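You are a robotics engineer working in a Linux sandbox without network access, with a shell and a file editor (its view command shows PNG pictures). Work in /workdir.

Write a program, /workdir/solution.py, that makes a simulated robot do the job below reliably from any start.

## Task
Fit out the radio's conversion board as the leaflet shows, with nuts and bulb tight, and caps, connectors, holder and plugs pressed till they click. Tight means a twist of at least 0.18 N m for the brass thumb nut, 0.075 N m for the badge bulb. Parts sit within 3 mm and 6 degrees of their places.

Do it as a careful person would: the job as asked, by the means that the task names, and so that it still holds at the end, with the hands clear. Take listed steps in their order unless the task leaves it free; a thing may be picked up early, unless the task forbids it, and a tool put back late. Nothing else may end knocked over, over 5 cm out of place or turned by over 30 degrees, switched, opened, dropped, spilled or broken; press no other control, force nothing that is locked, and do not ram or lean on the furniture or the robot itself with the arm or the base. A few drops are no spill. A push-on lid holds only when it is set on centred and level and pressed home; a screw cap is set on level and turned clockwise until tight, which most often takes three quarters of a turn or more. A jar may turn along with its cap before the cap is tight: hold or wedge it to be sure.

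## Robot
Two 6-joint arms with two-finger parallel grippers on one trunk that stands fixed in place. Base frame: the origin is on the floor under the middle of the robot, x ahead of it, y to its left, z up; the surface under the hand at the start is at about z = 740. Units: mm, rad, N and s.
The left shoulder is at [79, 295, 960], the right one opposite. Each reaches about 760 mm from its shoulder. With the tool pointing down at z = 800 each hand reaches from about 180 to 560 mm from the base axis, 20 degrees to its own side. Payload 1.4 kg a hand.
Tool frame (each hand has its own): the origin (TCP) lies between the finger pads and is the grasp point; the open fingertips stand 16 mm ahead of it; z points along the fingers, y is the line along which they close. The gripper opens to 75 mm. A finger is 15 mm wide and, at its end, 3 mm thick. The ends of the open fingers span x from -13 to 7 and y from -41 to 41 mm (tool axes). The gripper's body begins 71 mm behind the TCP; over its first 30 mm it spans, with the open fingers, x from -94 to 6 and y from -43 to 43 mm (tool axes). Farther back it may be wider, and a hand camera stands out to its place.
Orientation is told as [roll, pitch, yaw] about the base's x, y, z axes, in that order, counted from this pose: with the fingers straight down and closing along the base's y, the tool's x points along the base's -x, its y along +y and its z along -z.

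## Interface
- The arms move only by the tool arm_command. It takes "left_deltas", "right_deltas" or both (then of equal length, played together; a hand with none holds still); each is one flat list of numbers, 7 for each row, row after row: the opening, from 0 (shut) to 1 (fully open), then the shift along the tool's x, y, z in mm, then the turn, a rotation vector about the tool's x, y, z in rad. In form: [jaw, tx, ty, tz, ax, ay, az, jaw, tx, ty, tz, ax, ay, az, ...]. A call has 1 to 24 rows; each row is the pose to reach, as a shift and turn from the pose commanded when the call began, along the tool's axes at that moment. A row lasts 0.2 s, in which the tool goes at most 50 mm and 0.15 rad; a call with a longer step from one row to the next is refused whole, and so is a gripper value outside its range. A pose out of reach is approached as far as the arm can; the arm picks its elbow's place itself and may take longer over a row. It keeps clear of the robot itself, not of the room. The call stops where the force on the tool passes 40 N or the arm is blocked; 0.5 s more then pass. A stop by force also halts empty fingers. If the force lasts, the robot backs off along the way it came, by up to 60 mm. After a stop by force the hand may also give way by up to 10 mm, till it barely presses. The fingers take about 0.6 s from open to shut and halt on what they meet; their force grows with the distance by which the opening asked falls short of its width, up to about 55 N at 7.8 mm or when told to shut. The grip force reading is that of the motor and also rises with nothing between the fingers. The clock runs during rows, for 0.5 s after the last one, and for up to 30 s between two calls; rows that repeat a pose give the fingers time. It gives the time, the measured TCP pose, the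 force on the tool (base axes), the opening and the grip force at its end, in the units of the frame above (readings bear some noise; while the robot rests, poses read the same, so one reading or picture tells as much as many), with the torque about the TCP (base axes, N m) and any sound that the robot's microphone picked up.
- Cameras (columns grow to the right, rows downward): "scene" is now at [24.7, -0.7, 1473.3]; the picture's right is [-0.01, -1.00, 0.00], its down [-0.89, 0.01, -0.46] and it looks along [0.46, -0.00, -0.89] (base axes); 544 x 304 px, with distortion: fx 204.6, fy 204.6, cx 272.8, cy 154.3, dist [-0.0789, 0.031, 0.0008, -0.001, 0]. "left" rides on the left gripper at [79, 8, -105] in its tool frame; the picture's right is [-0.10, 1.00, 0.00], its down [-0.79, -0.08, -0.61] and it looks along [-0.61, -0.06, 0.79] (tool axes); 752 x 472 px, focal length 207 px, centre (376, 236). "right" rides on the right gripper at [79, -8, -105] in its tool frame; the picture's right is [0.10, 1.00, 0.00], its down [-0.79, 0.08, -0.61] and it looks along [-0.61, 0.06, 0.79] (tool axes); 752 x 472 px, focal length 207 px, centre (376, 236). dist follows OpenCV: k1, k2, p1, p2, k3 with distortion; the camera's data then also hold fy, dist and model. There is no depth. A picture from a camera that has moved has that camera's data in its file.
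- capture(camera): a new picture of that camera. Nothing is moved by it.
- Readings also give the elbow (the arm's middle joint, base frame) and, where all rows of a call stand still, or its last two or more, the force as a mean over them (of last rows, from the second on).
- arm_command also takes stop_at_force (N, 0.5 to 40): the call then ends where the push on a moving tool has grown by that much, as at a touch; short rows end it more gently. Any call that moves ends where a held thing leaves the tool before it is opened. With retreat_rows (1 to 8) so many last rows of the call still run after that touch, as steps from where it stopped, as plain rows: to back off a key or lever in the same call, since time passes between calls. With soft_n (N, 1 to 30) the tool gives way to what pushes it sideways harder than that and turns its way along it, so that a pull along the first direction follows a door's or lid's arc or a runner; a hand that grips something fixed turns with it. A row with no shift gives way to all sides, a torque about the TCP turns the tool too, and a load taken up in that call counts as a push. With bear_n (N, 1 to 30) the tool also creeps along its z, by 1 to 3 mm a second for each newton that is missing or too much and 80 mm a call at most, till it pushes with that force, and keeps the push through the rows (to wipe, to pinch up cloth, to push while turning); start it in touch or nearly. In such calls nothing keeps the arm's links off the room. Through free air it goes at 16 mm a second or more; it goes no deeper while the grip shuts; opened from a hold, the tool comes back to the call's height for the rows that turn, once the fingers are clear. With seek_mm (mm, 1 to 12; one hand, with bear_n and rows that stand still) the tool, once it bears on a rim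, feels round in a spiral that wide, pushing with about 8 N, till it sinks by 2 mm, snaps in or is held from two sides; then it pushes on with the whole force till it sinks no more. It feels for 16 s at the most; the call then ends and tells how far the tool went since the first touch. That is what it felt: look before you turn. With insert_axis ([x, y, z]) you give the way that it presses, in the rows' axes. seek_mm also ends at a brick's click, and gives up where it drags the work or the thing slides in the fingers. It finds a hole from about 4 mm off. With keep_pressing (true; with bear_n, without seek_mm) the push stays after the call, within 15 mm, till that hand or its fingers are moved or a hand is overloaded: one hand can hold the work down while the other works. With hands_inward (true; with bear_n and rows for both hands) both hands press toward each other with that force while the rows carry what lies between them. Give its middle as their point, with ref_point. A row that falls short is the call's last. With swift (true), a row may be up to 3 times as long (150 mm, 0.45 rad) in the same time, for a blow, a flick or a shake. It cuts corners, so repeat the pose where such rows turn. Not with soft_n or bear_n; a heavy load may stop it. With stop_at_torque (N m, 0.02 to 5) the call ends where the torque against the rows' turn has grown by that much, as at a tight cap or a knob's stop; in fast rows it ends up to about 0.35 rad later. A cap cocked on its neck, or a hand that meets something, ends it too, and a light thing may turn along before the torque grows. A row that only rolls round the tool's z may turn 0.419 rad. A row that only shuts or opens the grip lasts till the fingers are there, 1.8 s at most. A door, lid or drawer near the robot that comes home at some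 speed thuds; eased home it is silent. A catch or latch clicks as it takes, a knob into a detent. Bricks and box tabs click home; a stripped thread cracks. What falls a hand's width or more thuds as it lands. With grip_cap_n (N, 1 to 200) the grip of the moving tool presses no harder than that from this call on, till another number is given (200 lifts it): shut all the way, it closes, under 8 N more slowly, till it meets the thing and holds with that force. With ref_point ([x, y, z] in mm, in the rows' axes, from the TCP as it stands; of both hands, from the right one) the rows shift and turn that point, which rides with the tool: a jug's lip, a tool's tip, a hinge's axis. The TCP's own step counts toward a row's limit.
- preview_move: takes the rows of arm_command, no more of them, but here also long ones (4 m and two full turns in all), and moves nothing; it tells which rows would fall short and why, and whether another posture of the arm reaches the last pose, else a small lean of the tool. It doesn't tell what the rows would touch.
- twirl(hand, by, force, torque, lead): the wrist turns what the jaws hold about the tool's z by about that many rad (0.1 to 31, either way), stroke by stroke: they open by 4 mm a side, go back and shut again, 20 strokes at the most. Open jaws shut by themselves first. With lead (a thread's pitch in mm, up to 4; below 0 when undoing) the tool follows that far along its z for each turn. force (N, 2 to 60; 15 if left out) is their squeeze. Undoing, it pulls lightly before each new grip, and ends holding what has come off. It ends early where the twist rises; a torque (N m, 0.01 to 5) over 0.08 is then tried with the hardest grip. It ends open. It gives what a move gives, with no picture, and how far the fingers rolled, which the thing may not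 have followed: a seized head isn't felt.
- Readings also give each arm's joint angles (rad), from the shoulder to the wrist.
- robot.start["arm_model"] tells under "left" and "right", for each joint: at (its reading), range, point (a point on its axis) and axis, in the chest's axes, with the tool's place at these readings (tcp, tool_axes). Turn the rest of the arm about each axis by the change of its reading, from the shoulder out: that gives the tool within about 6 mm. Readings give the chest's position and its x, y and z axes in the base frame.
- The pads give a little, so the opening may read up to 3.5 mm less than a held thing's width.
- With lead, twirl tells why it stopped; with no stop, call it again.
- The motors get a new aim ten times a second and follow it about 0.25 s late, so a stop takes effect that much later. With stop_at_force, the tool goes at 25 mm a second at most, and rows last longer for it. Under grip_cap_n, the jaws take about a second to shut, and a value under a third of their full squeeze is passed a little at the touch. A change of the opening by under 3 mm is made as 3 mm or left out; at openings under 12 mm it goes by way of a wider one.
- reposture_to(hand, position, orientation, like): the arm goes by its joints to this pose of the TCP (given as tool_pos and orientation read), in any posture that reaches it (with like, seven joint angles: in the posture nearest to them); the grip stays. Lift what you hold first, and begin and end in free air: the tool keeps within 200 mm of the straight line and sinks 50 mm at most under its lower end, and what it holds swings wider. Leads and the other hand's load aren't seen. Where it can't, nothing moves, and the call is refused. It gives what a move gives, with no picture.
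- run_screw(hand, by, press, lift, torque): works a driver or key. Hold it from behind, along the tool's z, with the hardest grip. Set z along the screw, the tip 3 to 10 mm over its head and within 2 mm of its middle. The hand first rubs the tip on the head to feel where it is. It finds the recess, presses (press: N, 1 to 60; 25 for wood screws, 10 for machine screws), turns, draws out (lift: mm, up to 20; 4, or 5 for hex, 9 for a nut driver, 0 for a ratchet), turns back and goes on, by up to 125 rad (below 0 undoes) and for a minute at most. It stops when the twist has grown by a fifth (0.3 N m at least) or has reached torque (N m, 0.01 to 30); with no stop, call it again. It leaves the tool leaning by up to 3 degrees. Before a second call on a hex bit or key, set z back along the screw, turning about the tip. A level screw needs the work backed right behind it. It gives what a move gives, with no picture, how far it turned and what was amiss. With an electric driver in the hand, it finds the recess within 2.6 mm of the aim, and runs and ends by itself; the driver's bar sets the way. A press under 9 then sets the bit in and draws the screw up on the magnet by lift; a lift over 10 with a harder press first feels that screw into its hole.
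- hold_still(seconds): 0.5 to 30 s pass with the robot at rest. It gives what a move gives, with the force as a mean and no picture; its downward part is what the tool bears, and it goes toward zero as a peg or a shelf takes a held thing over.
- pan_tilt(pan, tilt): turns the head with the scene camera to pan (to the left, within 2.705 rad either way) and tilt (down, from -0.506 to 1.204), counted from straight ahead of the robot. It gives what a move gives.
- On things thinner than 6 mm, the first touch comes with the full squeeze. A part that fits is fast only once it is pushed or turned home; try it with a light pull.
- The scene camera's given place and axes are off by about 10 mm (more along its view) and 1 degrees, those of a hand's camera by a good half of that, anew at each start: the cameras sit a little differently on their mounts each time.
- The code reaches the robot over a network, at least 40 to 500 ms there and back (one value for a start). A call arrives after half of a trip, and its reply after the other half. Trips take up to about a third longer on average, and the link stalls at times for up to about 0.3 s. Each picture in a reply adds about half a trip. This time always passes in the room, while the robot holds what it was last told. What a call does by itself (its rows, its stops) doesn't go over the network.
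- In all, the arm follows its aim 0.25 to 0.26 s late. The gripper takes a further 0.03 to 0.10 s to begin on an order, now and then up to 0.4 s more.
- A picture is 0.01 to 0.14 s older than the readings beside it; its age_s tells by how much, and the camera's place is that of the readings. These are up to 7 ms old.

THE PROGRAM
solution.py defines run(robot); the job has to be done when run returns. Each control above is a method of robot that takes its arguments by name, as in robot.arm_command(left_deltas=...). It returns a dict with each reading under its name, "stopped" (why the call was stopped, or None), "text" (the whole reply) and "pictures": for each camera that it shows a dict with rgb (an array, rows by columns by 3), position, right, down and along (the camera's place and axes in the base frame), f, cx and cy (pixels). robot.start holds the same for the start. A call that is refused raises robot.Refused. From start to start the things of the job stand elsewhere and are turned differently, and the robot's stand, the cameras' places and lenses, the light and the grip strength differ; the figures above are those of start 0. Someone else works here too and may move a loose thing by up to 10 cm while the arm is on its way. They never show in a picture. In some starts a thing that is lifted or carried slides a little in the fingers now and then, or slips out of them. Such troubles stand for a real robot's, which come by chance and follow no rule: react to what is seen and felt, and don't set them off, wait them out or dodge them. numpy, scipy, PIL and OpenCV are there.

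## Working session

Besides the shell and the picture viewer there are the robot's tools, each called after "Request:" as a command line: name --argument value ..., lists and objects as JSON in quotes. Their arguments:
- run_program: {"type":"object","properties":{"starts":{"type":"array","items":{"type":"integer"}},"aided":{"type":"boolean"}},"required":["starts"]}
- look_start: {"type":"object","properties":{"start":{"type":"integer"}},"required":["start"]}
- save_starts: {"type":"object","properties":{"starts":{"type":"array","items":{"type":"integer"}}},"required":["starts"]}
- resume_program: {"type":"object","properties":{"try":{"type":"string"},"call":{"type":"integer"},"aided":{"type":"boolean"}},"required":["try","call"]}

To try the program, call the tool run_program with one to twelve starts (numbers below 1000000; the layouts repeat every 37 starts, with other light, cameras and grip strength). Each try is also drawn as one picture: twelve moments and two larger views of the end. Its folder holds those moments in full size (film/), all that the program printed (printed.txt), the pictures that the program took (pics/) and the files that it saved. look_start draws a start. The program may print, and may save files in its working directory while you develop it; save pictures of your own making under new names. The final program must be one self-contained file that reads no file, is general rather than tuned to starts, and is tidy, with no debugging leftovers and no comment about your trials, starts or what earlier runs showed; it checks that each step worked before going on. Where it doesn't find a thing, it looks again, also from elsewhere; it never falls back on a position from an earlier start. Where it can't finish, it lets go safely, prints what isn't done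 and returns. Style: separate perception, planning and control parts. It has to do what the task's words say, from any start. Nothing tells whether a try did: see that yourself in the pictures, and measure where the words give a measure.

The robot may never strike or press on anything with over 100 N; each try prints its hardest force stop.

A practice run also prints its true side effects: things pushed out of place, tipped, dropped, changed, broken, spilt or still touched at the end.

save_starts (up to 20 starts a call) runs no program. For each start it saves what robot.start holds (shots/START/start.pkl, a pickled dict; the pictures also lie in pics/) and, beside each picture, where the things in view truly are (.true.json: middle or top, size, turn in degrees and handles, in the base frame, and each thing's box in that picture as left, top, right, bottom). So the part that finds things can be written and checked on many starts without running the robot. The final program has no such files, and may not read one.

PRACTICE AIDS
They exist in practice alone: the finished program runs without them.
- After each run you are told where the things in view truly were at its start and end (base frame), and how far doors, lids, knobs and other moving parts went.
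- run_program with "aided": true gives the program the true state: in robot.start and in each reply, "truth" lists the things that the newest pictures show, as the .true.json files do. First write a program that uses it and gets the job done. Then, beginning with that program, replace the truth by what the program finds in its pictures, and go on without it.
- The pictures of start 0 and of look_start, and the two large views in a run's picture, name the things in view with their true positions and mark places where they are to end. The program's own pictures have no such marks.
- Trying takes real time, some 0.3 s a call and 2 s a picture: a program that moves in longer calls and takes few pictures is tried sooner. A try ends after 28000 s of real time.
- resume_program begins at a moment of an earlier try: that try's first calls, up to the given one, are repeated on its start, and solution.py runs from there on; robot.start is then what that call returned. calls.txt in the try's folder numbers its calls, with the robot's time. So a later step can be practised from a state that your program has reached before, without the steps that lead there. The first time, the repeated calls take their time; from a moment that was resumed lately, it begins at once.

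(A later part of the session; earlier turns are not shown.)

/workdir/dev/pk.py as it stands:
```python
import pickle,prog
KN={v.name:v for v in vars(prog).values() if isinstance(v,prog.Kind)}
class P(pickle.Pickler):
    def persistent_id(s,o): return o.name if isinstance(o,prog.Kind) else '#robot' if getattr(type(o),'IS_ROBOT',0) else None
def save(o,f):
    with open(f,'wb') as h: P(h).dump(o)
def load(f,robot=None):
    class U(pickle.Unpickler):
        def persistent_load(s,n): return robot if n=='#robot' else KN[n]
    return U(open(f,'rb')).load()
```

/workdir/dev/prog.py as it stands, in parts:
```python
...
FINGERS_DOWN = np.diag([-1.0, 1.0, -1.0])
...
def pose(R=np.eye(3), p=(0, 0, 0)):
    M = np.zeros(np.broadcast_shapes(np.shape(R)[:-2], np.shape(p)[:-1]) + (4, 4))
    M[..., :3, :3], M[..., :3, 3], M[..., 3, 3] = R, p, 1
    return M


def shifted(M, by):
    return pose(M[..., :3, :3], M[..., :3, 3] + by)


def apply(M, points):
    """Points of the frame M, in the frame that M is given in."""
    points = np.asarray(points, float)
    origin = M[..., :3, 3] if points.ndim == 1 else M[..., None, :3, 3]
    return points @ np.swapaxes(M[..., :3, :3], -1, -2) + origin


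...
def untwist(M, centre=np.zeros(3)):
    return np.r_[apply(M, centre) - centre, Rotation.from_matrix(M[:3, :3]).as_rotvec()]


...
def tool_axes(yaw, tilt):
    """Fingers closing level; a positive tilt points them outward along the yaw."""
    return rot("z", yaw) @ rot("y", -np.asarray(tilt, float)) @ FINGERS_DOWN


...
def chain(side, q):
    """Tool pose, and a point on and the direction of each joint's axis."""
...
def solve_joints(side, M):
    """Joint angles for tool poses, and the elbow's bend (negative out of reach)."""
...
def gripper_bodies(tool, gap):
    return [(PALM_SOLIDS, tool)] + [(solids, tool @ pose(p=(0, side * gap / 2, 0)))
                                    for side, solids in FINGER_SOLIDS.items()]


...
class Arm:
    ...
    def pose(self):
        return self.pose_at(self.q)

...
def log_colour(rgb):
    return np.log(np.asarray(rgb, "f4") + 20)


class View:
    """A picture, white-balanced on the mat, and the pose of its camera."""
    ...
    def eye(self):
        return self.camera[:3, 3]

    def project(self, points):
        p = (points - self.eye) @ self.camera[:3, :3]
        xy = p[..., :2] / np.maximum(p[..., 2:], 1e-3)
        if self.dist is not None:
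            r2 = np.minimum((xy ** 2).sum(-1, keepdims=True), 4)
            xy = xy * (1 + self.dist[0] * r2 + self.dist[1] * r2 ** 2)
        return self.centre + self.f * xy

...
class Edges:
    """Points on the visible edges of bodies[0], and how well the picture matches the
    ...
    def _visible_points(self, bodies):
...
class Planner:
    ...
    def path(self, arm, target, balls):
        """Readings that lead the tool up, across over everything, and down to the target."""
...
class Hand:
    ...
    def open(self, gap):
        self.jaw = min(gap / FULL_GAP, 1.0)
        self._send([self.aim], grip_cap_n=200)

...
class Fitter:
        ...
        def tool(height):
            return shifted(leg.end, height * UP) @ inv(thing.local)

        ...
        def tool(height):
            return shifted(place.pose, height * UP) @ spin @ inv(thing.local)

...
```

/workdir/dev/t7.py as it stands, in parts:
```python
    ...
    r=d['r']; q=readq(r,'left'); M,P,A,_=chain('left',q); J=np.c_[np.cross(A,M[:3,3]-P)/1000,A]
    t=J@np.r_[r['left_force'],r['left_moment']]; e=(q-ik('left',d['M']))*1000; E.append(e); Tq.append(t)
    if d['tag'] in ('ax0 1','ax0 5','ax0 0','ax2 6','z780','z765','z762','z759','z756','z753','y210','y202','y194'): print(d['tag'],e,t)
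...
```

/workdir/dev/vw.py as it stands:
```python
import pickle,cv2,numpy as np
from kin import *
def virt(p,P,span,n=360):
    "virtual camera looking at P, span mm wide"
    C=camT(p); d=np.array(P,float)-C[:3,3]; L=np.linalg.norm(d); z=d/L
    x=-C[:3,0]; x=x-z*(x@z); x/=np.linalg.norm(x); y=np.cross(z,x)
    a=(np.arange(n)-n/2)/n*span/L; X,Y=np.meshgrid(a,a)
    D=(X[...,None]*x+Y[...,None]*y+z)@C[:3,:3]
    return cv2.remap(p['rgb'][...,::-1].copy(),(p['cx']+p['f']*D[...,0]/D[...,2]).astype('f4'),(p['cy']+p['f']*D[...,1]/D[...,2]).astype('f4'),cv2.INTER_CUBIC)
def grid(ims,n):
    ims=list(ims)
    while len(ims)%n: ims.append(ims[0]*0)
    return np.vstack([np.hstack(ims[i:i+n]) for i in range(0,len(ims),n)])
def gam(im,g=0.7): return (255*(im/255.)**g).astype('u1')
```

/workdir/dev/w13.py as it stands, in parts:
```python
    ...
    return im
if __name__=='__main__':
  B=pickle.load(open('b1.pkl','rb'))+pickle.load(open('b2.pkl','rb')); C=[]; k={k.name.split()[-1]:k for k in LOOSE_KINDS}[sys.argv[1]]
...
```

```bash
cd /workdir/dev && cat > p2.py <<'EOF'
import pickle,sys
from prog import *
np.set_printoptions(precision=0,suppress=True,linewidth=170,formatter={'float':lambda x:f'{x:4.0f}'})
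out=pickle.load(open(sys.argv[1],'rb')); q0=None
for i,(tag,n,c,q,p,o,F) in enumerate(out[:int(sys.argv[2])]):
    if q0 is None or abs(c-q0).max()>.3: q0=c
    print(f'{tag:5s}',n,'cmd',(c-q0)*1e3,'q',(q-q0)*1e3,'lag',(c-q)*1e3,'mm',np.round(chain(1,c)[0][:3,3]-p,1).tolist())
EOF
python p2.py ../runs/012_start0/data.pkl 51
```

```text
still 1 cmd [   0    0    0    0    0    0] q [  -0   -0   -2    6    2    0] lag [   0    0    2   -6   -2   -0] mm [0.6, -1.3, -0.3]
still 1 cmd [   0    0    0    0    0    0] q [  -0   -0   -2    6    2    0] lag [   0    0    2   -6   -2   -0] mm [0.6, -1.3, -0.3]
still 1 cmd [   0    0    0    0    0    0] q [  -0   -0   -2    6    2    0] lag [   0    0    2   -6   -2   -0] mm [0.5, -1.3, -0.3]
stair 1 cmd [   3    3   -3    3    3    3] q [   3   -0   -2    6    4    2] lag [   0    3   -1   -3   -1    1] mm [0.5, -0.3, -0.8]
stair 1 cmd [   6    6   -6    6    6    6] q [   5   -0   -2    6    4    2] lag [   1    6   -4   -0    2    4] mm [0.4, -0.6, -1.2]
stair 1 cmd [   9    9   -9    9    9    9] q [   8   -1    4    4    4    3] lag [   1   10  -13    5    5    6] mm [1.6, -0.4, -1.0]
stair 1 cmd [  12   12  -12   12   12   12] q [  12    9   -9    9    9   10] lag [   0    3   -3    3    3    2] mm [0.2, -0.1, -0.6]
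stair 1 cmd [  15   15  -15   15   15   15] q [  14    9  -12   14    9   10] lag [   1    6   -3    1    6    5] mm [0.0, -0.3, -1.5]
stair 1 cmd [  18   18  -18   18   18   18] q [  15   14  -15   14   11   10] lag [   3    4   -3    4    7    8] mm [-0.7, -0.1, -0.9]
stair 1 cmd [  21   21  -21   21   21   21] q [  20   21  -26   21   16   19] lag [   1    0    5   -0    5    2] mm [-0.9, 0.6, -1.3]
stair 1 cmd [  24   24  -24   24   24   24] q [  20   21  -24   21   16   19] lag [   4    3    0    3    8    5] mm [-0.9, 0.2, -1.3]
stair 1 cmd [  27   27  -27   27   27   27] q [  22   21  -22   21   16   21] lag [   5    6   -5    6   11    6] mm [-0.5, -0.3, -1.2]
stair 1 cmd [  30   30  -30   30   30   30] q [  29   28  -28   27   23   28] lag [   1    2   -2    3    7    2] mm [-0.0, 0.9, -0.4]
stair 1 cmd [  33   33  -33   33   33   33] q [  31   28  -26   27   23   30] lag [   2    5   -7    6   10    3] mm [-0.0, 0.6, -0.4]
stair 1 cmd [  36   36  -36   36   36   36] q [  36   35  -36   35   29   33] lag [   0    1    0    1    7    3] mm [0.0, 1.3, -0.3]
stair 1 cmd [  33   33  -33   33   33   33] q [  34   35  -33   35   27   33] lag [  -1   -2    0   -2    6   -0] mm [0.9, 0.9, 0.6]
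stair 1 cmd [  30   30  -30   30   30   30] q [  33   34  -28   30   27   33] lag [  -3   -4   -2   -0    3   -3] mm [1.3, 1.2, 1.2]
stair 1 cmd [  27   27  -27   27   27   27] q [  29   30  -28   30   27   31] lag [  -2   -3    1   -3   -0   -4] mm [1.3, 1.1, 1.2]
stair 1 cmd [  24   24  -24   24   24   24] q [  29   30  -28   30   27   31] lag [  -5   -6    4   -6   -3   -7] mm [1.5, 1.6, 1.6]
stair 1 cmd [  21   21  -21   21   21   21] q [  22   23  -15   18   23   26] lag [  -1   -2   -6    3   -2   -5] mm [1.4, 0.0, 1.7]
stair 1 cmd [  18   18  -18   18   18   18] q [  20   20  -15   18   23   23] lag [  -2   -2   -3   -0   -5   -5] mm [1.2, -0.2, 1.5]
stair 1 cmd [  15   15  -15   15   15   15] q [  17   16  -10   14   18   16] lag [  -2   -1   -5    1   -3   -1] mm [1.0, -0.3, 1.2]
stair 1 cmd [  12   12  -12   12   12   12] q [  12   16  -10   14   16   12] lag [   0   -4   -2   -2   -4   -0] mm [0.6, -0.9, 1.6]
stair 1 cmd [   9    9   -9    9    9    9] q [  10   11   -7    9   15   12] lag [  -1   -2   -2   -0   -6   -3] mm [0.6, -1.2, 1.1]
stair 1 cmd [   6    6   -6    6    6    6] q [   8   11   -7    9   15   12] lag [  -2   -5    1   -3   -9   -6] mm [0.8, -1.3, 1.5]
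stair 1 cmd [   3    3   -3    3    3    3] q [   3    7   -5    7   11    3] lag [   0   -4    2   -4   -8   -0] mm [0.1, -1.7, 1.5]
stair 1 cmd [   0    0    0    0    0    0] q [  -0    9   -9    7    9    2] lag [   0   -9    9   -7   -9   -2] mm [-0.6, -1.9, 1.2]
big   1 cmd [  30   30  -30   30   30   30] q [  29   25  -24   21   27   23] lag [   1    5   -6    9    3    7] mm [-0.5, -0.2, -0.8]
big   1 cmd [  -0    0    0    0    0    0] q [  -0   -0    4    0    8    3] lag [   0    0   -4   -0   -8   -3] mm [1.0, -1.4, 1.0]
big   1 cmd [  30   30  -30   30   30   30] q [  27   21  -21   23   23   23] lag [   3    9   -9    7    7    7] mm [-0.1, -0.4, -1.6]
big   1 cmd [  -0    0    0    0    0    0] q [   1    7   -7    7    8    5] lag [  -1   -7    7   -7   -8   -5] mm [0.4, -0.6, 1.3]
big   6 cmd [  30   30  -30   30   30   30] q [  27   30  -31   25   22   23] lag [   3    0    1    5    8    7] mm [-1.4, 0.3, -0.7]
big   6 cmd [  -0    0    0    0    0    0] q [   1    6   -5    9    6    5] lag [  -1   -6    5   -9   -6   -5] mm [1.0, -0.5, 1.1]
big   6 cmd [  30   30  -30   30   30   30] q [  27   23  -24   23   18   24] lag [   3    7   -6    7   12    6] mm [-0.0, 0.8, -1.1]
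big   6 cmd [  -0    0    0    0    0    0] q [   3    4   -0    0    8    7] lag [  -3   -4    0   -0   -8   -7] mm [0.2, -0.3, 0.9]
still 3 cmd [  -0    0    0    0    0    0] q [   1    2   -0    0    8    7] lag [  -1   -2    0   -0   -8   -7] mm [0.2, -0.4, 0.9]
still 3 cmd [  -0    0    0    0    0    0] q [   1    2   -0    0    8    7] lag [  -1   -2    0   -0   -8   -7] mm [0.3, -0.4, 0.9]
rand  1 cmd [   4   10    4  -16   11    5] q [   1   11   -3   -7    9    7] lag [   4   -1    7   -9    2   -2] mm [-0.1, -1.0, -1.1]
rand  4 cmd [  -2   17    8  -12   11   12] q [  -2   14    5  -10    9   10] lag [   0    3    4   -2    2    1] mm [-0.2, 0.3, -1.7]
rand  1 cmd [ -11   15    3   -5   12    8] q [ -11   14    4   -8    9    9] lag [   0    1   -1    3    2   -1] mm [-0.3, 0.2, 0.4]
rand  4 cmd [ -21   12    3   -8   27   20] q [ -20   16   -3   -5   22   17] lag [  -0   -4    6   -4    5    3] mm [-0.5, 0.8, -0.4]
rand  1 cmd [ -53  -11    1  -13   30   23] q [ -53   -8    4  -12   25   21] lag [   0   -3   -3   -2    5    2] mm [1.7, 0.2, 1.6]
rand  4 cmd [ -28  -24   -4   11   38   31] q [ -30  -19   -5    9   32   26] lag [   3   -5    1    2    5    5] mm [-0.4, -0.2, 1.5]
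rand  1 cmd [ -34  -44   -2   13   23   23] q [ -34  -40   -3   11   29   24] lag [   1   -4    1    1   -6   -2] mm [-0.7, -0.7, 1.1]
rand  4 cmd [ -35  -55   -3   14   23   17] q [ -35  -52   -3   16   22   19] lag [   1   -3    0   -3    1   -3] mm [0.8, -0.3, 1.2]
rand  1 cmd [ -28  -45    1    4   32   11] q [ -27  -45   -2    7   29   17] lag [  -0    1    3   -4    3   -7] mm [-0.0, 1.0, -1.0]
rand  4 cmd [ -17  -58   12    4   17    7] q [ -16  -50    5    7   18   10] lag [  -1   -7    7   -4   -1   -3] mm [-0.7, -0.0, 0.6]
rand  1 cmd [ -16  -54   -0  -10   19    1] q [ -14  -50   -0   -5   20    7] lag [  -2   -4    0   -5   -1   -6] mm [1.7, 0.2, 1.6]
rand  4 cmd [ -14  -45  -20   -7   34   -2] q [ -14  -47  -19   -7   29    0] lag [   1    2   -0   -0    5   -3] mm [0.2, 0.7, -0.2]
rand  1 cmd [ -23  -36  -17    4   30  -20] q [ -23  -36  -17   -1   27  -14] lag [   0    0    1    5    3   -6] mm [-1.2, 1.4, -0.8]
rand  4 cmd [ -25  -41   -8    6   10  -34] q [ -23  -36  -12    7   13  -30] lag [  -1   -5    5   -1   -3   -5] mm [-0.7, 0.2, 0.7]
```

```bash
cd /workdir && cat > solution.py <<'EOF'
import sys; sys.path.insert(0,'/workdir/dev')
from harness import *
def run(robot):
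    out=[]; rng=np.random.default_rng(1); side=1
    for M in (pose(tool_axes(-.5,.3),[460,190,880]),pose(tool_axes(1.2,0.),[380,120,860])):
        q0=solve_joints(1,M)[0]
        r=robot.reposture_to(hand='left',position=M[:3,3].tolist(),orientation=Rotation.from_matrix(M[:3,:3]@FINGERS_DOWN).as_euler('xyz').tolist(),like=np.insert(q0,2,0).tolist())
        aim=[M]
        def go(tag,d,n,hold=0):
            rows=[]
            for t in [*np.linspace(0,1,n+1)[1:],*[1]*hold]:
                A=shifted(aim[0],t*np.array(d,float)); rows+=[1.,*untwist(inv(aim[0])@A)]
            r=robot.arm_command(left_deltas=[float(x) for x in rows]); aim[0]=A
            out.append((tag,n,A,np.delete(r['left_joint angles'],2),r['left_tool_pos'],r['left_orientation'],r['left_force'],r['left_moment'],r['clock']))
        for ax in (0,2):
            for sg in (1,-1):
                for i in range(10): go('xyz'[ax],sg*.5*np.eye(3)[ax],1)
        for n,hold in ((2,0),(8,0),(8,6)):
            for sg in (1,-1,1,-1): go(f'big{hold}',(0,0,sg*12),n,hold)
    pickle.dump(out,open('data.pkl','wb'))
EOF
cat > dev/p3.py <<'EOF'
import pickle,sys
from prog import *
f=lambda v,w=4,p=0:' '.join(f'{x:{w}.{p}f}' for x in v)
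out=pickle.load(open(sys.argv[1],'rb')); M0=None
for i,(tag,n,A,q,p,o,F,Mo,ck) in enumerate(out[int(sys.argv[2]):int(sys.argv[3])]):
    if M0 is None: M0=A; q0=solve_joints(1,A)[0]
    T=pose(Rotation.from_euler('xyz',o).as_matrix()@FINGERS_DOWN,p); c=solve_joints(1,A)[0]; tool,P,X=chain(1,q)
    tau=(np.cross(X,tool[:3,3]-P)@F/1e3+X@Mo)
    print(f'{tag:4s}',n,f(A[:3,3]-M0[:3,3],4,1),'|',f(T[:3,3]-M0[:3,3],4,1),'| q',f((q-q0)*1e3,3),'| lag',f((c-q)*1e3,3),'| tau/K',f(-tau/[370,370,370,16,16,16]*1e3,3))
EOF
```

```text
(no output)
```

Request:
run_program --starts '[0]'

```text
start 0: the program ran to its end; ended at 129 s after 106 calls; force stops 0; side effects: none; picture: runs/013_start0/film.png
truly, at the start (base frame, mm): conversion board middle [476.0, 76.0, 778.0], turned -93.0 degrees; red amplifier module middle [549.0, -167.0, 751.0], turned 16.0 degrees; white spacer middle [516.0, -88.0, 747.0], turned 147.0 degrees; white spacer middle [610.0, 142.0, 747.0], turned 158.0 degrees; white spacer middle [439.0, -207.0, 747.0], turned -79.0 degrees; black power supply middle [541.0, 311.0, 756.0], turned 31.0 degrees; wooden clamp bar middle [300.0, 186.0, 746.0], turned -160.0 degrees; black post cap middle [442.0, -302.0, 746.0], turned -131.0 degrees; black post cap middle [299.0, -71.0, 746.0], turned 76.0 degrees; black post cap middle [486.0, -254.0, 746.0], turned -111.0 degrees; black post cap middle [341.0, -92.0, 746.0], turned -155.0 degrees; green terminal block middle [288.0, -139.0, 746.0], turned 174.0 degrees; green terminal block middle [610.0, -39.0, 746.0], turned -128.0 degrees; brass thumb nut middle [308.0, 108.0, 747.0], turned 12.0 degrees; brass thumb nut middle [414.0, 281.0, 747.0], turned -105.0 degrees; green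 lever connector middle [386.0, 399.0, 747.0], turned 0.0 degrees
truly, at the end (base frame, mm): conversion board middle [476.0, 76.0, 778.0], turned -93.0 degrees; red amplifier module middle [549.0, -167.0, 751.0], turned 16.0 degrees; white spacer middle [516.0, -88.0, 747.0], turned 147.0 degrees; white spacer middle [610.0, 142.0, 747.0], turned 158.0 degrees; white spacer middle [439.0, -207.0, 747.0], turned -79.0 degrees; black power supply middle [541.0, 311.0, 756.0], turned 31.0 degrees; wooden clamp bar middle [300.0, 186.0, 746.0], turned -160.0 degrees; black post cap middle [442.0, -302.0, 746.0], turned -131.0 degrees; black post cap middle [299.0, -71.0, 746.0], turned 76.0 degrees; black post cap middle [486.0, -254.0, 746.0], turned -111.0 degrees; black post cap middle [341.0, -92.0, 746.0], turned -155.0 degrees; green terminal block middle [288.0, -139.0, 746.0], turned 174.0 degrees; green terminal block middle [610.0, -39.0, 746.0], turned -128.0 degrees; brass thumb nut middle [308.0, 108.0, 747.0], turned 12.0 degrees; brass thumb nut middle [414.0, 281.0, 747.0], turned -105.0 degrees; green lever connector middle [386.0, 399.0, 747.0], turned 0.0 degrees
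```

```bash
cd /workdir/dev && python p3.py ../runs/013_start0/data.pkl 0 52
```

```text
x    1  0.0  0.0  0.0 | -1.1  1.3  0.3 | q  -0  -2   0   5   2   1 | lag   0   2  -0  -5  -2  -1 | tau/K  -0  -1  -3 -57   1  -5
x    1  0.5  0.0  0.0 | -1.0  1.1 -0.2 | q  -0  -0   0   3   2   1 | lag  -0   2  -3  -2  -2  -1 | tau/K  -0  -0  -2 -42  -3  -3
x    1  1.0  0.0  0.0 |  0.6  0.1  0.0 | q  -0   4  -7   5   2   1 | lag  -1  -0   1  -4  -3  -1 | tau/K  -0  -1  -4 -65  -0  -2
x    1  1.5  0.0  0.0 |  0.6  0.0  0.2 | q   1   4  -7   5   2   1 | lag  -2   2  -2  -3  -3  -2 | tau/K   1  -1  -2 -25  -8   4
x    1  2.0  0.0  0.0 |  2.0 -0.2  0.7 | q  -0   5 -12   5   2   1 | lag  -1   2   1  -2  -3  -2 | tau/K   0  -2  -4 -68  -0  -2
x    1  2.5  0.0  0.0 |  2.1  0.3  0.9 | q  -0   5 -12   5   2   1 | lag  -2   4  -2  -1  -3  -2 | tau/K   0   1   0   3  -4  -2
x    1  3.0  0.0  0.0 |  2.6  0.1  1.5 | q  -0   7 -17   6   2   1 | lag  -2   4   0  -1  -3  -3 | tau/K  -0  -1  -3 -51  -1  -4
x    1  3.5  0.0  0.0 |  3.4 -0.1  1.0 | q  -0  11 -19   6   2   1 | lag  -2   2  -1   0  -3  -3 | tau/K   1  -2  -4 -67  -9  -1
x    1  4.0  0.0  0.0 |  5.0  0.2  1.2 | q  -2  16 -27  12   2  -1 | lag  -0  -1   5  -5  -3  -1 | tau/K  -1  -1  -4 -74   5  -4
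x    1  4.5  0.0  0.0 |  4.9  0.1  1.4 | q  -2  14 -27  12   2  -1 | lag  -1   2   2  -4  -3  -2 | tau/K   0  -0  -1 -27  -4  -2
x    1  4.0  0.0  0.0 |  4.8  0.1  1.3 | q  -2  14 -27  12   2  -1 | lag  -0   1   5  -5  -3  -1 | tau/K  -0   0  -1 -18   3  -5
x    1  3.5  0.0  0.0 |  4.6  0.6  1.0 | q  -2  14 -26  10   2  -1 | lag  -0  -1   6  -4  -3  -1 | tau/K  -1   2   2  17   7  -3
x    1  3.0  0.0  0.0 |  3.5  0.8  0.0 | q  -2  14 -22  10   2  -1 | lag   0  -3   5  -5  -3  -1 | tau/K  -0   1   2  30   2  -1
x    1  2.5  0.0  0.0 |  1.9  0.8 -0.8 | q  -2  12 -17  10   2  -1 | lag   0  -3   3  -6  -3  -0 | tau/K   1  -0   2  49  -7   3
x    1  2.0  0.0  0.0 |  1.9  0.6  0.0 | q  -2  11 -17  10   2  -1 | lag   1  -4   6  -7  -3   0 | tau/K  -1   1   3  58   9   0
x    1  1.5  0.0  0.0 |  1.9  0.6 -0.1 | q  -2  11 -17  10   2  -1 | lag   1  -5   8  -8  -3   0 | tau/K  -0   1   3  45  -0   1
x    1  1.0  0.0  0.0 | -0.2  1.2 -1.0 | q  -2   5  -7   8   2  -3 | lag   1  -1   1  -7  -3   3 | tau/K  -1   0   3  66   5  -1
x    1  0.5  0.0  0.0 | -1.0  1.5 -1.1 | q  -2   4  -1   6   2  -1 | lag   2  -2  -2  -5  -2   1 | tau/K   0   0   3  52  -6   1
x    1  0.0  0.0  0.0 | -1.7  1.0 -1.7 | q  -0   2   2   3   2  -1 | lag   0  -2  -2  -3  -2   1 | tau/K   2  -2  -3 -34 -17   1
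x    1 -0.5  0.0  0.0 | -1.5  0.9 -1.6 | q  -0   2   2   3   2  -1 | lag   0  -4   0  -4  -2   2 | tau/K  -1   1   2  41  10  -2
z    1 -0.5  0.0  0.5 | -1.3  1.0 -1.4 | q  -0   2   2   3   2  -1 | lag   0  -4  -1  -3  -2   2 | tau/K   1  -2  -1  -4 -14   2
z    1 -0.5  0.0  1.0 | -1.3  1.0 -1.4 | q  -0   2   2   3   2  -1 | lag   0  -5  -2  -1  -2   2 | tau/K  -0  -1  -1  -2   0  -1
z    1 -0.5  0.0  1.5 | -0.8  1.6 -0.3 | q  -2  -2   2   3   1  -3 | lag   2  -1  -3   1  -1   4 | tau/K  -0  -0   2  54   1  -0
z    1 -0.5  0.0  2.0 | -0.8  1.5 -0.3 | q  -2  -2   2   3   2  -3 | lag   2  -2  -5   3  -2   4 | tau/K   1  -2  -1   5  -9   3
z    1 -0.5  0.0  2.5 | -0.7  1.3 -0.1 | q  -0  -2   0   3   2  -1 | lag   0  -2  -4   5  -2   2 | tau/K   0  -3  -2  -9  -3  -1
z    1 -0.5  0.0  3.0 |  0.5  1.6  2.1 | q  -4  -2  -7   8   1  -3 | lag   4  -3   2   1  -1   4 | tau/K  -0  -2  -2 -13   2  -1
z    1 -0.5  0.0  3.5 |  0.6  1.6  2.1 | q  -4  -2  -8   8   1  -3 | lag   4  -3   2   3  -1   4 | tau/K   0  -1  -1 -12  -4  -3
z    1 -0.5  0.0  4.0 |  0.0  1.2  2.2 | q  -2  -2  -8  12   2  -3 | lag   2  -4   0   1  -2   4 | tau/K   1  -2  -1  17 -11   1
z    1 -0.5  0.0  4.5 |  0.2  1.5  2.5 | q  -2  -2  -8  12   1  -3 | lag   2  -4  -1   3  -1   4 | tau/K  -0  -2   2  63   0   2
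z    1 -0.5  0.0  5.0 | -0.5  1.6  3.6 | q  -2  -5  -7  13   1  -3 | lag   2  -2  -3   4  -1   4 | tau/K   0  -1  -1   2  -4  -2
z    1 -0.5  0.0  4.5 | -0.4  1.3  3.6 | q  -2  -5  -8  13   1  -3 | lag   2  -1  -1   2  -1   4 | tau/K   0  -1  -1  -5  -2   1
z    1 -0.5  0.0  4.0 | -0.4  1.3  3.6 | q  -2  -5  -8  13   1  -3 | lag   2  -1   0  -0  -1   4 | tau/K  -1  -1  -2 -14   3  -2
z    1 -0.5  0.0  3.5 | -0.4  1.2  3.3 | q  -0  -3  -8  13   2  -3 | lag   0  -2   2  -2  -2   4 | tau/K   0   1   1  -0  -2  -0
z    1 -0.5  0.0  3.0 | -0.4  1.1  3.3 | q  -0  -3  -8  13   1  -3 | lag   0  -2   3  -4  -1   4 | tau/K  -0  -0  -0  -4   2  -1
z    1 -0.5  0.0  2.5 | -0.6  1.1  2.9 | q  -0  -3  -7  13   1  -3 | lag   0  -1   3  -5  -1   4 | tau/K   1   0   1  21 -11   2
z    1 -0.5  0.0  2.0 | -0.6  1.1  2.9 | q  -0  -3  -7  13   1  -3 | lag   0  -1   4  -7  -1   4 | tau/K   1   1   1  13 -13   5
z    1 -0.5  0.0  1.5 | -0.6  1.0  2.4 | q  -0  -2  -7  13   1  -3 | lag   0  -1   6  -9  -1   4 | tau/K   0  -1  -3 -49  -0  -4
z    1 -0.5  0.0  1.0 | -0.4  1.0  2.2 | q  -0  -2  -7  12   1  -3 | lag   0  -1   7 -10  -1   4 | tau/K  -0   0  -1 -32   3   0
z    1 -0.5  0.0  0.5 | -0.4  1.0  2.2 | q  -0  -2  -7  12   1  -3 | lag   0  -0   8 -12  -1   4 | tau/K   0  -0  -2 -40  -4  -2
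z    1 -0.5  0.0  0.0 | -0.1  0.9  1.2 | q  -0  -0  -7   8   1  -3 | lag   0  -2   9  -9  -1   4 | tau/K   0   1   1   6  -5   2
big0 2 -0.5  0.0 12.0 | -0.3  1.7 10.7 | q  -2  -9 -31  45   1  -3 | lag   2  -5   2  -3  -1   4 | tau/K  -0  -1  -1   8  -1  -2
big0 2 -0.5  0.0  0.0 | -0.4  1.1  1.0 | q  -0  -2  -3   6   1  -3 | lag   0   0   5  -7  -1   4 | tau/K  -0   2   1  -4  -0  -0
big0 2 -0.5  0.0 12.0 | -0.5  1.7 10.6 | q  -2 -12 -27  41   1  -3 | lag   2  -2  -2   1  -1   4 | tau/K  -0  -1  -1  -5  -1  -0
big0 2 -0.5  0.0  0.0 |  0.2  1.5  0.6 | q  -2  -0  -5   5   1  -3 | lag   2  -2   7  -6  -1   4 | tau/K  -0   1   0 -10   2  -2
big0 8 -0.5  0.0 12.0 | -0.1  1.0 10.8 | q  -0 -10 -27  41   1  -3 | lag   0  -4  -2   1  -1   4 | tau/K   1  -1  -1 -10  -8   0
big0 8 -0.5  0.0  0.0 | -1.1  0.3  0.9 | q   1  -3  -1   6   1  -3 | lag  -1   1   3  -7  -1   4 | tau/K   1   2   3  36  -8   5
big0 8 -0.5  0.0 12.0 |  0.4  0.7  9.5 | q  -0  -7 -31  40   1  -3 | lag   0  -7   2   2  -1   4 | tau/K  -0  -3  -3 -18   2  -0
big0 8 -0.5  0.0  0.0 | -0.2  1.5  1.4 | q  -2  -2  -5   8   1  -3 | lag   2   0   7  -9  -1   4 | tau/K  -0   2   2  15   2   1
big6 8 -0.5  0.0 12.0 |  0.3  0.5  9.7 | q  -0  -7 -31  40   1  -3 | lag   0  -7   2   2  -1   4 | tau/K   1  -2  -1  14  -9   1
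big6 8 -0.5  0.0  0.0 | -1.8  0.4  1.4 | q   1  -7   4   5   1  -3 | lag  -1   5  -2  -6  -1   4 | tau/K  -0   1   0  -7  -2  -1
big6 8 -0.5  0.0 12.0 |  0.1  1.5 10.5 | q  -2  -9 -29  41   1  -3 | lag   2  -5   0   1  -1   4 | tau/K  -1  -3  -2  -8   6  -1
big6 8 -0.5  0.0  0.0 | -1.5  0.6  1.4 | q   1  -5   2   5   1  -3 | lag  -1   3   0  -6  -1   4 | tau/K   0   2   1   0  -5   1
```

```bash
cd /workdir
cat > dev/sv.py <<'EOF'
"""sv.py RUN n n n ... [span] : crops round the TCP, plain and with the believed edges"""
import sys,pickle,glob
from prog import *
from vw import grid,gam
import pk
def load(run,n):
    d=glob.glob(f'/workdir/runs/{run}*')[0]; s=pickle.load(open(f'{d}/st/{n}.pkl','rb')); im=cv2.imread(f'{d}/st/{n}.jpg')
    v=View.__new__(View); v.camera,v.dist,v.f,v.centre,v.size=s['cam'],None,s['f'],s['c'],np.array(im.shape[1::-1]); v.log=log_colour(im[...,::-1]); return s,im,v
def panel(run,n,span=44,size=330,at=None,dots=True):
    s,im,v=load(run,n); bodies=[(pk.KN[k].solids,M) for k,M,h in s['things']]; g=gripper_bodies(s['tool'],s['gap'])
    c=v.project(apply(s['tool'],(0,0,12)) if at is None else at); z=size/(2*span)
    A=np.array([[-z,0,size/2+z*(c[0]-.5)],[0,-z,size/2+z*(c[1]-.5)]]); a=gam(cv2.warpAffine(im,A,(size,size),flags=cv2.INTER_CUBIC),.7); b=a.copy(); al=bodies+g
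    for i in range(len(al)):
        e=Edges.__new__(Edges); e.view=v; P,_=e._visible_points([al[i]]+al[:i]+al[i+1:])
        if len(P):
            for p in (v.project(P)-.5)@A[:,:2].T+A[:,2]: cv2.circle(b,tuple(np.round(p*16).astype(int).tolist()),18,(0,255,255) if i>=len(bodies) else (0,0,255) if s['things'][i][2] else (0,255,0),-1,cv2.LINE_AA,4)
    cv2.putText(a,str(n),(4,16),0,.55,(255,255,255),1); return np.vstack([a,b]) if dots else a
if __name__=='__main__':
    a=sys.argv[2:]; span=[float(x[1:]) for x in a if x[0]=='s'] or [44]; ns=[x for x in a if x.isdigit()]
    cv2.imwrite('/workdir/v/a.png',grid([panel(sys.argv[1],n,span[0],dots='p' not in a) for n in ns],4))
EOF
cd dev && python sv.py 011 36 45 55 68 s34; grep -n "track\| h \|rests\|LEG" ../runs/011_start0/log.txt | awk -F: '$1>152' | cut -c1-130 | tail -42
```

```text
287:      track board False (488, 0.29, 10.6, array([-0.37, -0.24,  0.71,  0.02, -0.02, -0.08]))
288:      track board True (484, 0.61, 4.0, array([-0.24,  1.39,  0.64,  0.11, -0.06,  0.15]))
289:      track spacer False (29, 0.38, 0.4, array([ 0.17,  0.05, -0.01,  0.09,  0.38,  0.  ]))
304:   h 24 is [-1.06 -0.51 23.69]
307:   h 20 is [ 0.08  1.02 17.14]
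310:   h 8.666666666666666 is [-0.87  0.14  6.06]
313:   h 0 is [-0.11  0.62 -0.2 ]
318:      track board True (433, 0.6, 7.5, array([ 0.3 ,  0.74,  0.39,  0.19, -0.04,  0.19]))
319:      track spacer True (44, 0.86, 5.8, array([ 0.23,  0.41,  0.78, -0.55, -0.03, -0.01]))
320:   rests [-0.52  0.28  0.45]
322:  LEG spacer [517. -86. 747.] right cost 1.4 yaw -75 tilt -5 -> yaw 162 tilt -5 final width 12
326:      track board True (318, 0.69, 12.6, array([ 1.86, -0.6 , -0.33, -0.06, -0.21, -0.29]))
327:      track spacer True (45, 0.82, 1.9, array([ 0.29,  0.73,  1.18, -0.47,  0.12, -0.35]))
333:      track spacer True (52, 0.77, 3.7, array([ 0.02, -0.1 ,  0.9 ,  0.66,  0.18,  0.17]))
350:      track spacer True (30, 0.67, 0.8, array([-0.04,  0.36,  0.08, -0.07, -0.14,  0.  ]))
355:      track board True (644, 0.69, 4.3, array([-0.81, -0.34, -0.82, -0.04,  0.12,  0.03]))
356:      track spacer False (31, 0.48, 0.6, array([ 0.05, -0.08, -0.14,  0.27,  0.38,  0.  ]))
370:      track board True (648, 0.67, 3.6, array([-0.61, -0.  , -0.25, -0.01,  0.07, -0.02]))
371:      track spacer False (31, 0.42, 0.4, array([ 0.24, -0.12,  0.28,  0.15,  0.33,  0.  ]))
386:   h 24 is [-1.54 -1.24 23.54]
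389:   h 20 is [-0.04  0.1  23.65]
392:   h 8.666666666666666 is [ 1.06  0.39 20.14]
395:   h 0 is [ 0.82  0.88 15.92]
400:      track board True (626, 0.66, 30.2, array([ 1.49, -1.56,  0.82, -0.03, -0.21, -0.23]))
401:      track spacer True (42, 0.81, 0.9, array([ 0.11, -0.3 , -0.17,  0.6 ,  0.53,  0.  ]))
402:   rests [ 0.25  0.14 -0.04]
404:  LEG amplifier [ 551. -166.  751.] right cost 1.5 yaw 105 tilt 35 -> yaw -3 tilt 35 final width 38
408:      track board True (294, 0.67, 3.0, array([ 0.03,  1.16,  0.95,  0.15, -0.1 , -0.1 ]))
409:      track amplifier True (758, 0.67, 8.1, array([-0.33,  1.21,  0.12, -0.08, -0.16, -0.01]))
415:      track amplifier True (751, 0.66, 11.5, array([ 0.18, -1.38, -0.15,  0.1 , -0.02, -0.09]))
424:      track amplifier True (717, 0.65, 34.5, array([ 0.01, -0.41,  2.97,  0.07,  0.04,  0.19]))
428:      track board True (631, 0.62, 21.8, array([ 2.16, -1.06,  0.92, -0.1 , -0.06, -0.16]))
429:      track amplifier False (714, 0.14, 4.6, array([ 0.46,  0.14, -0.06, -0.05,  0.26, -0.17]))
443:      track board True (659, 0.58, 20.3, array([-0.5 ,  1.69,  0.46,  0.01,  0.11,  0.19]))
444:      track amplifier False (713, 0.13, 3.1, array([ 0.38,  0.13, -0.07, -0.02,  0.16, -0.19]))
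459:   h 10 is [-0.41 -0.14  8.78]
462:   h 6 is [-1.09  0.28  7.8 ]
465:   h 4.0 is [0.12 0.68 6.44]
468:   h 0 is [0.36 0.05 4.24]
473:      track board True (868, 0.64, 13.8, array([-0.15,  1.31,  0.51, -0.1 ,  0.01,  0.12]))
474:      track amplifier True (702, 0.65, 1.6, array([ 0.49,  0.11,  0.06, -0.23,  0.06, -0.13]))
475:   rests [-0.08  0.26  0.12]
```

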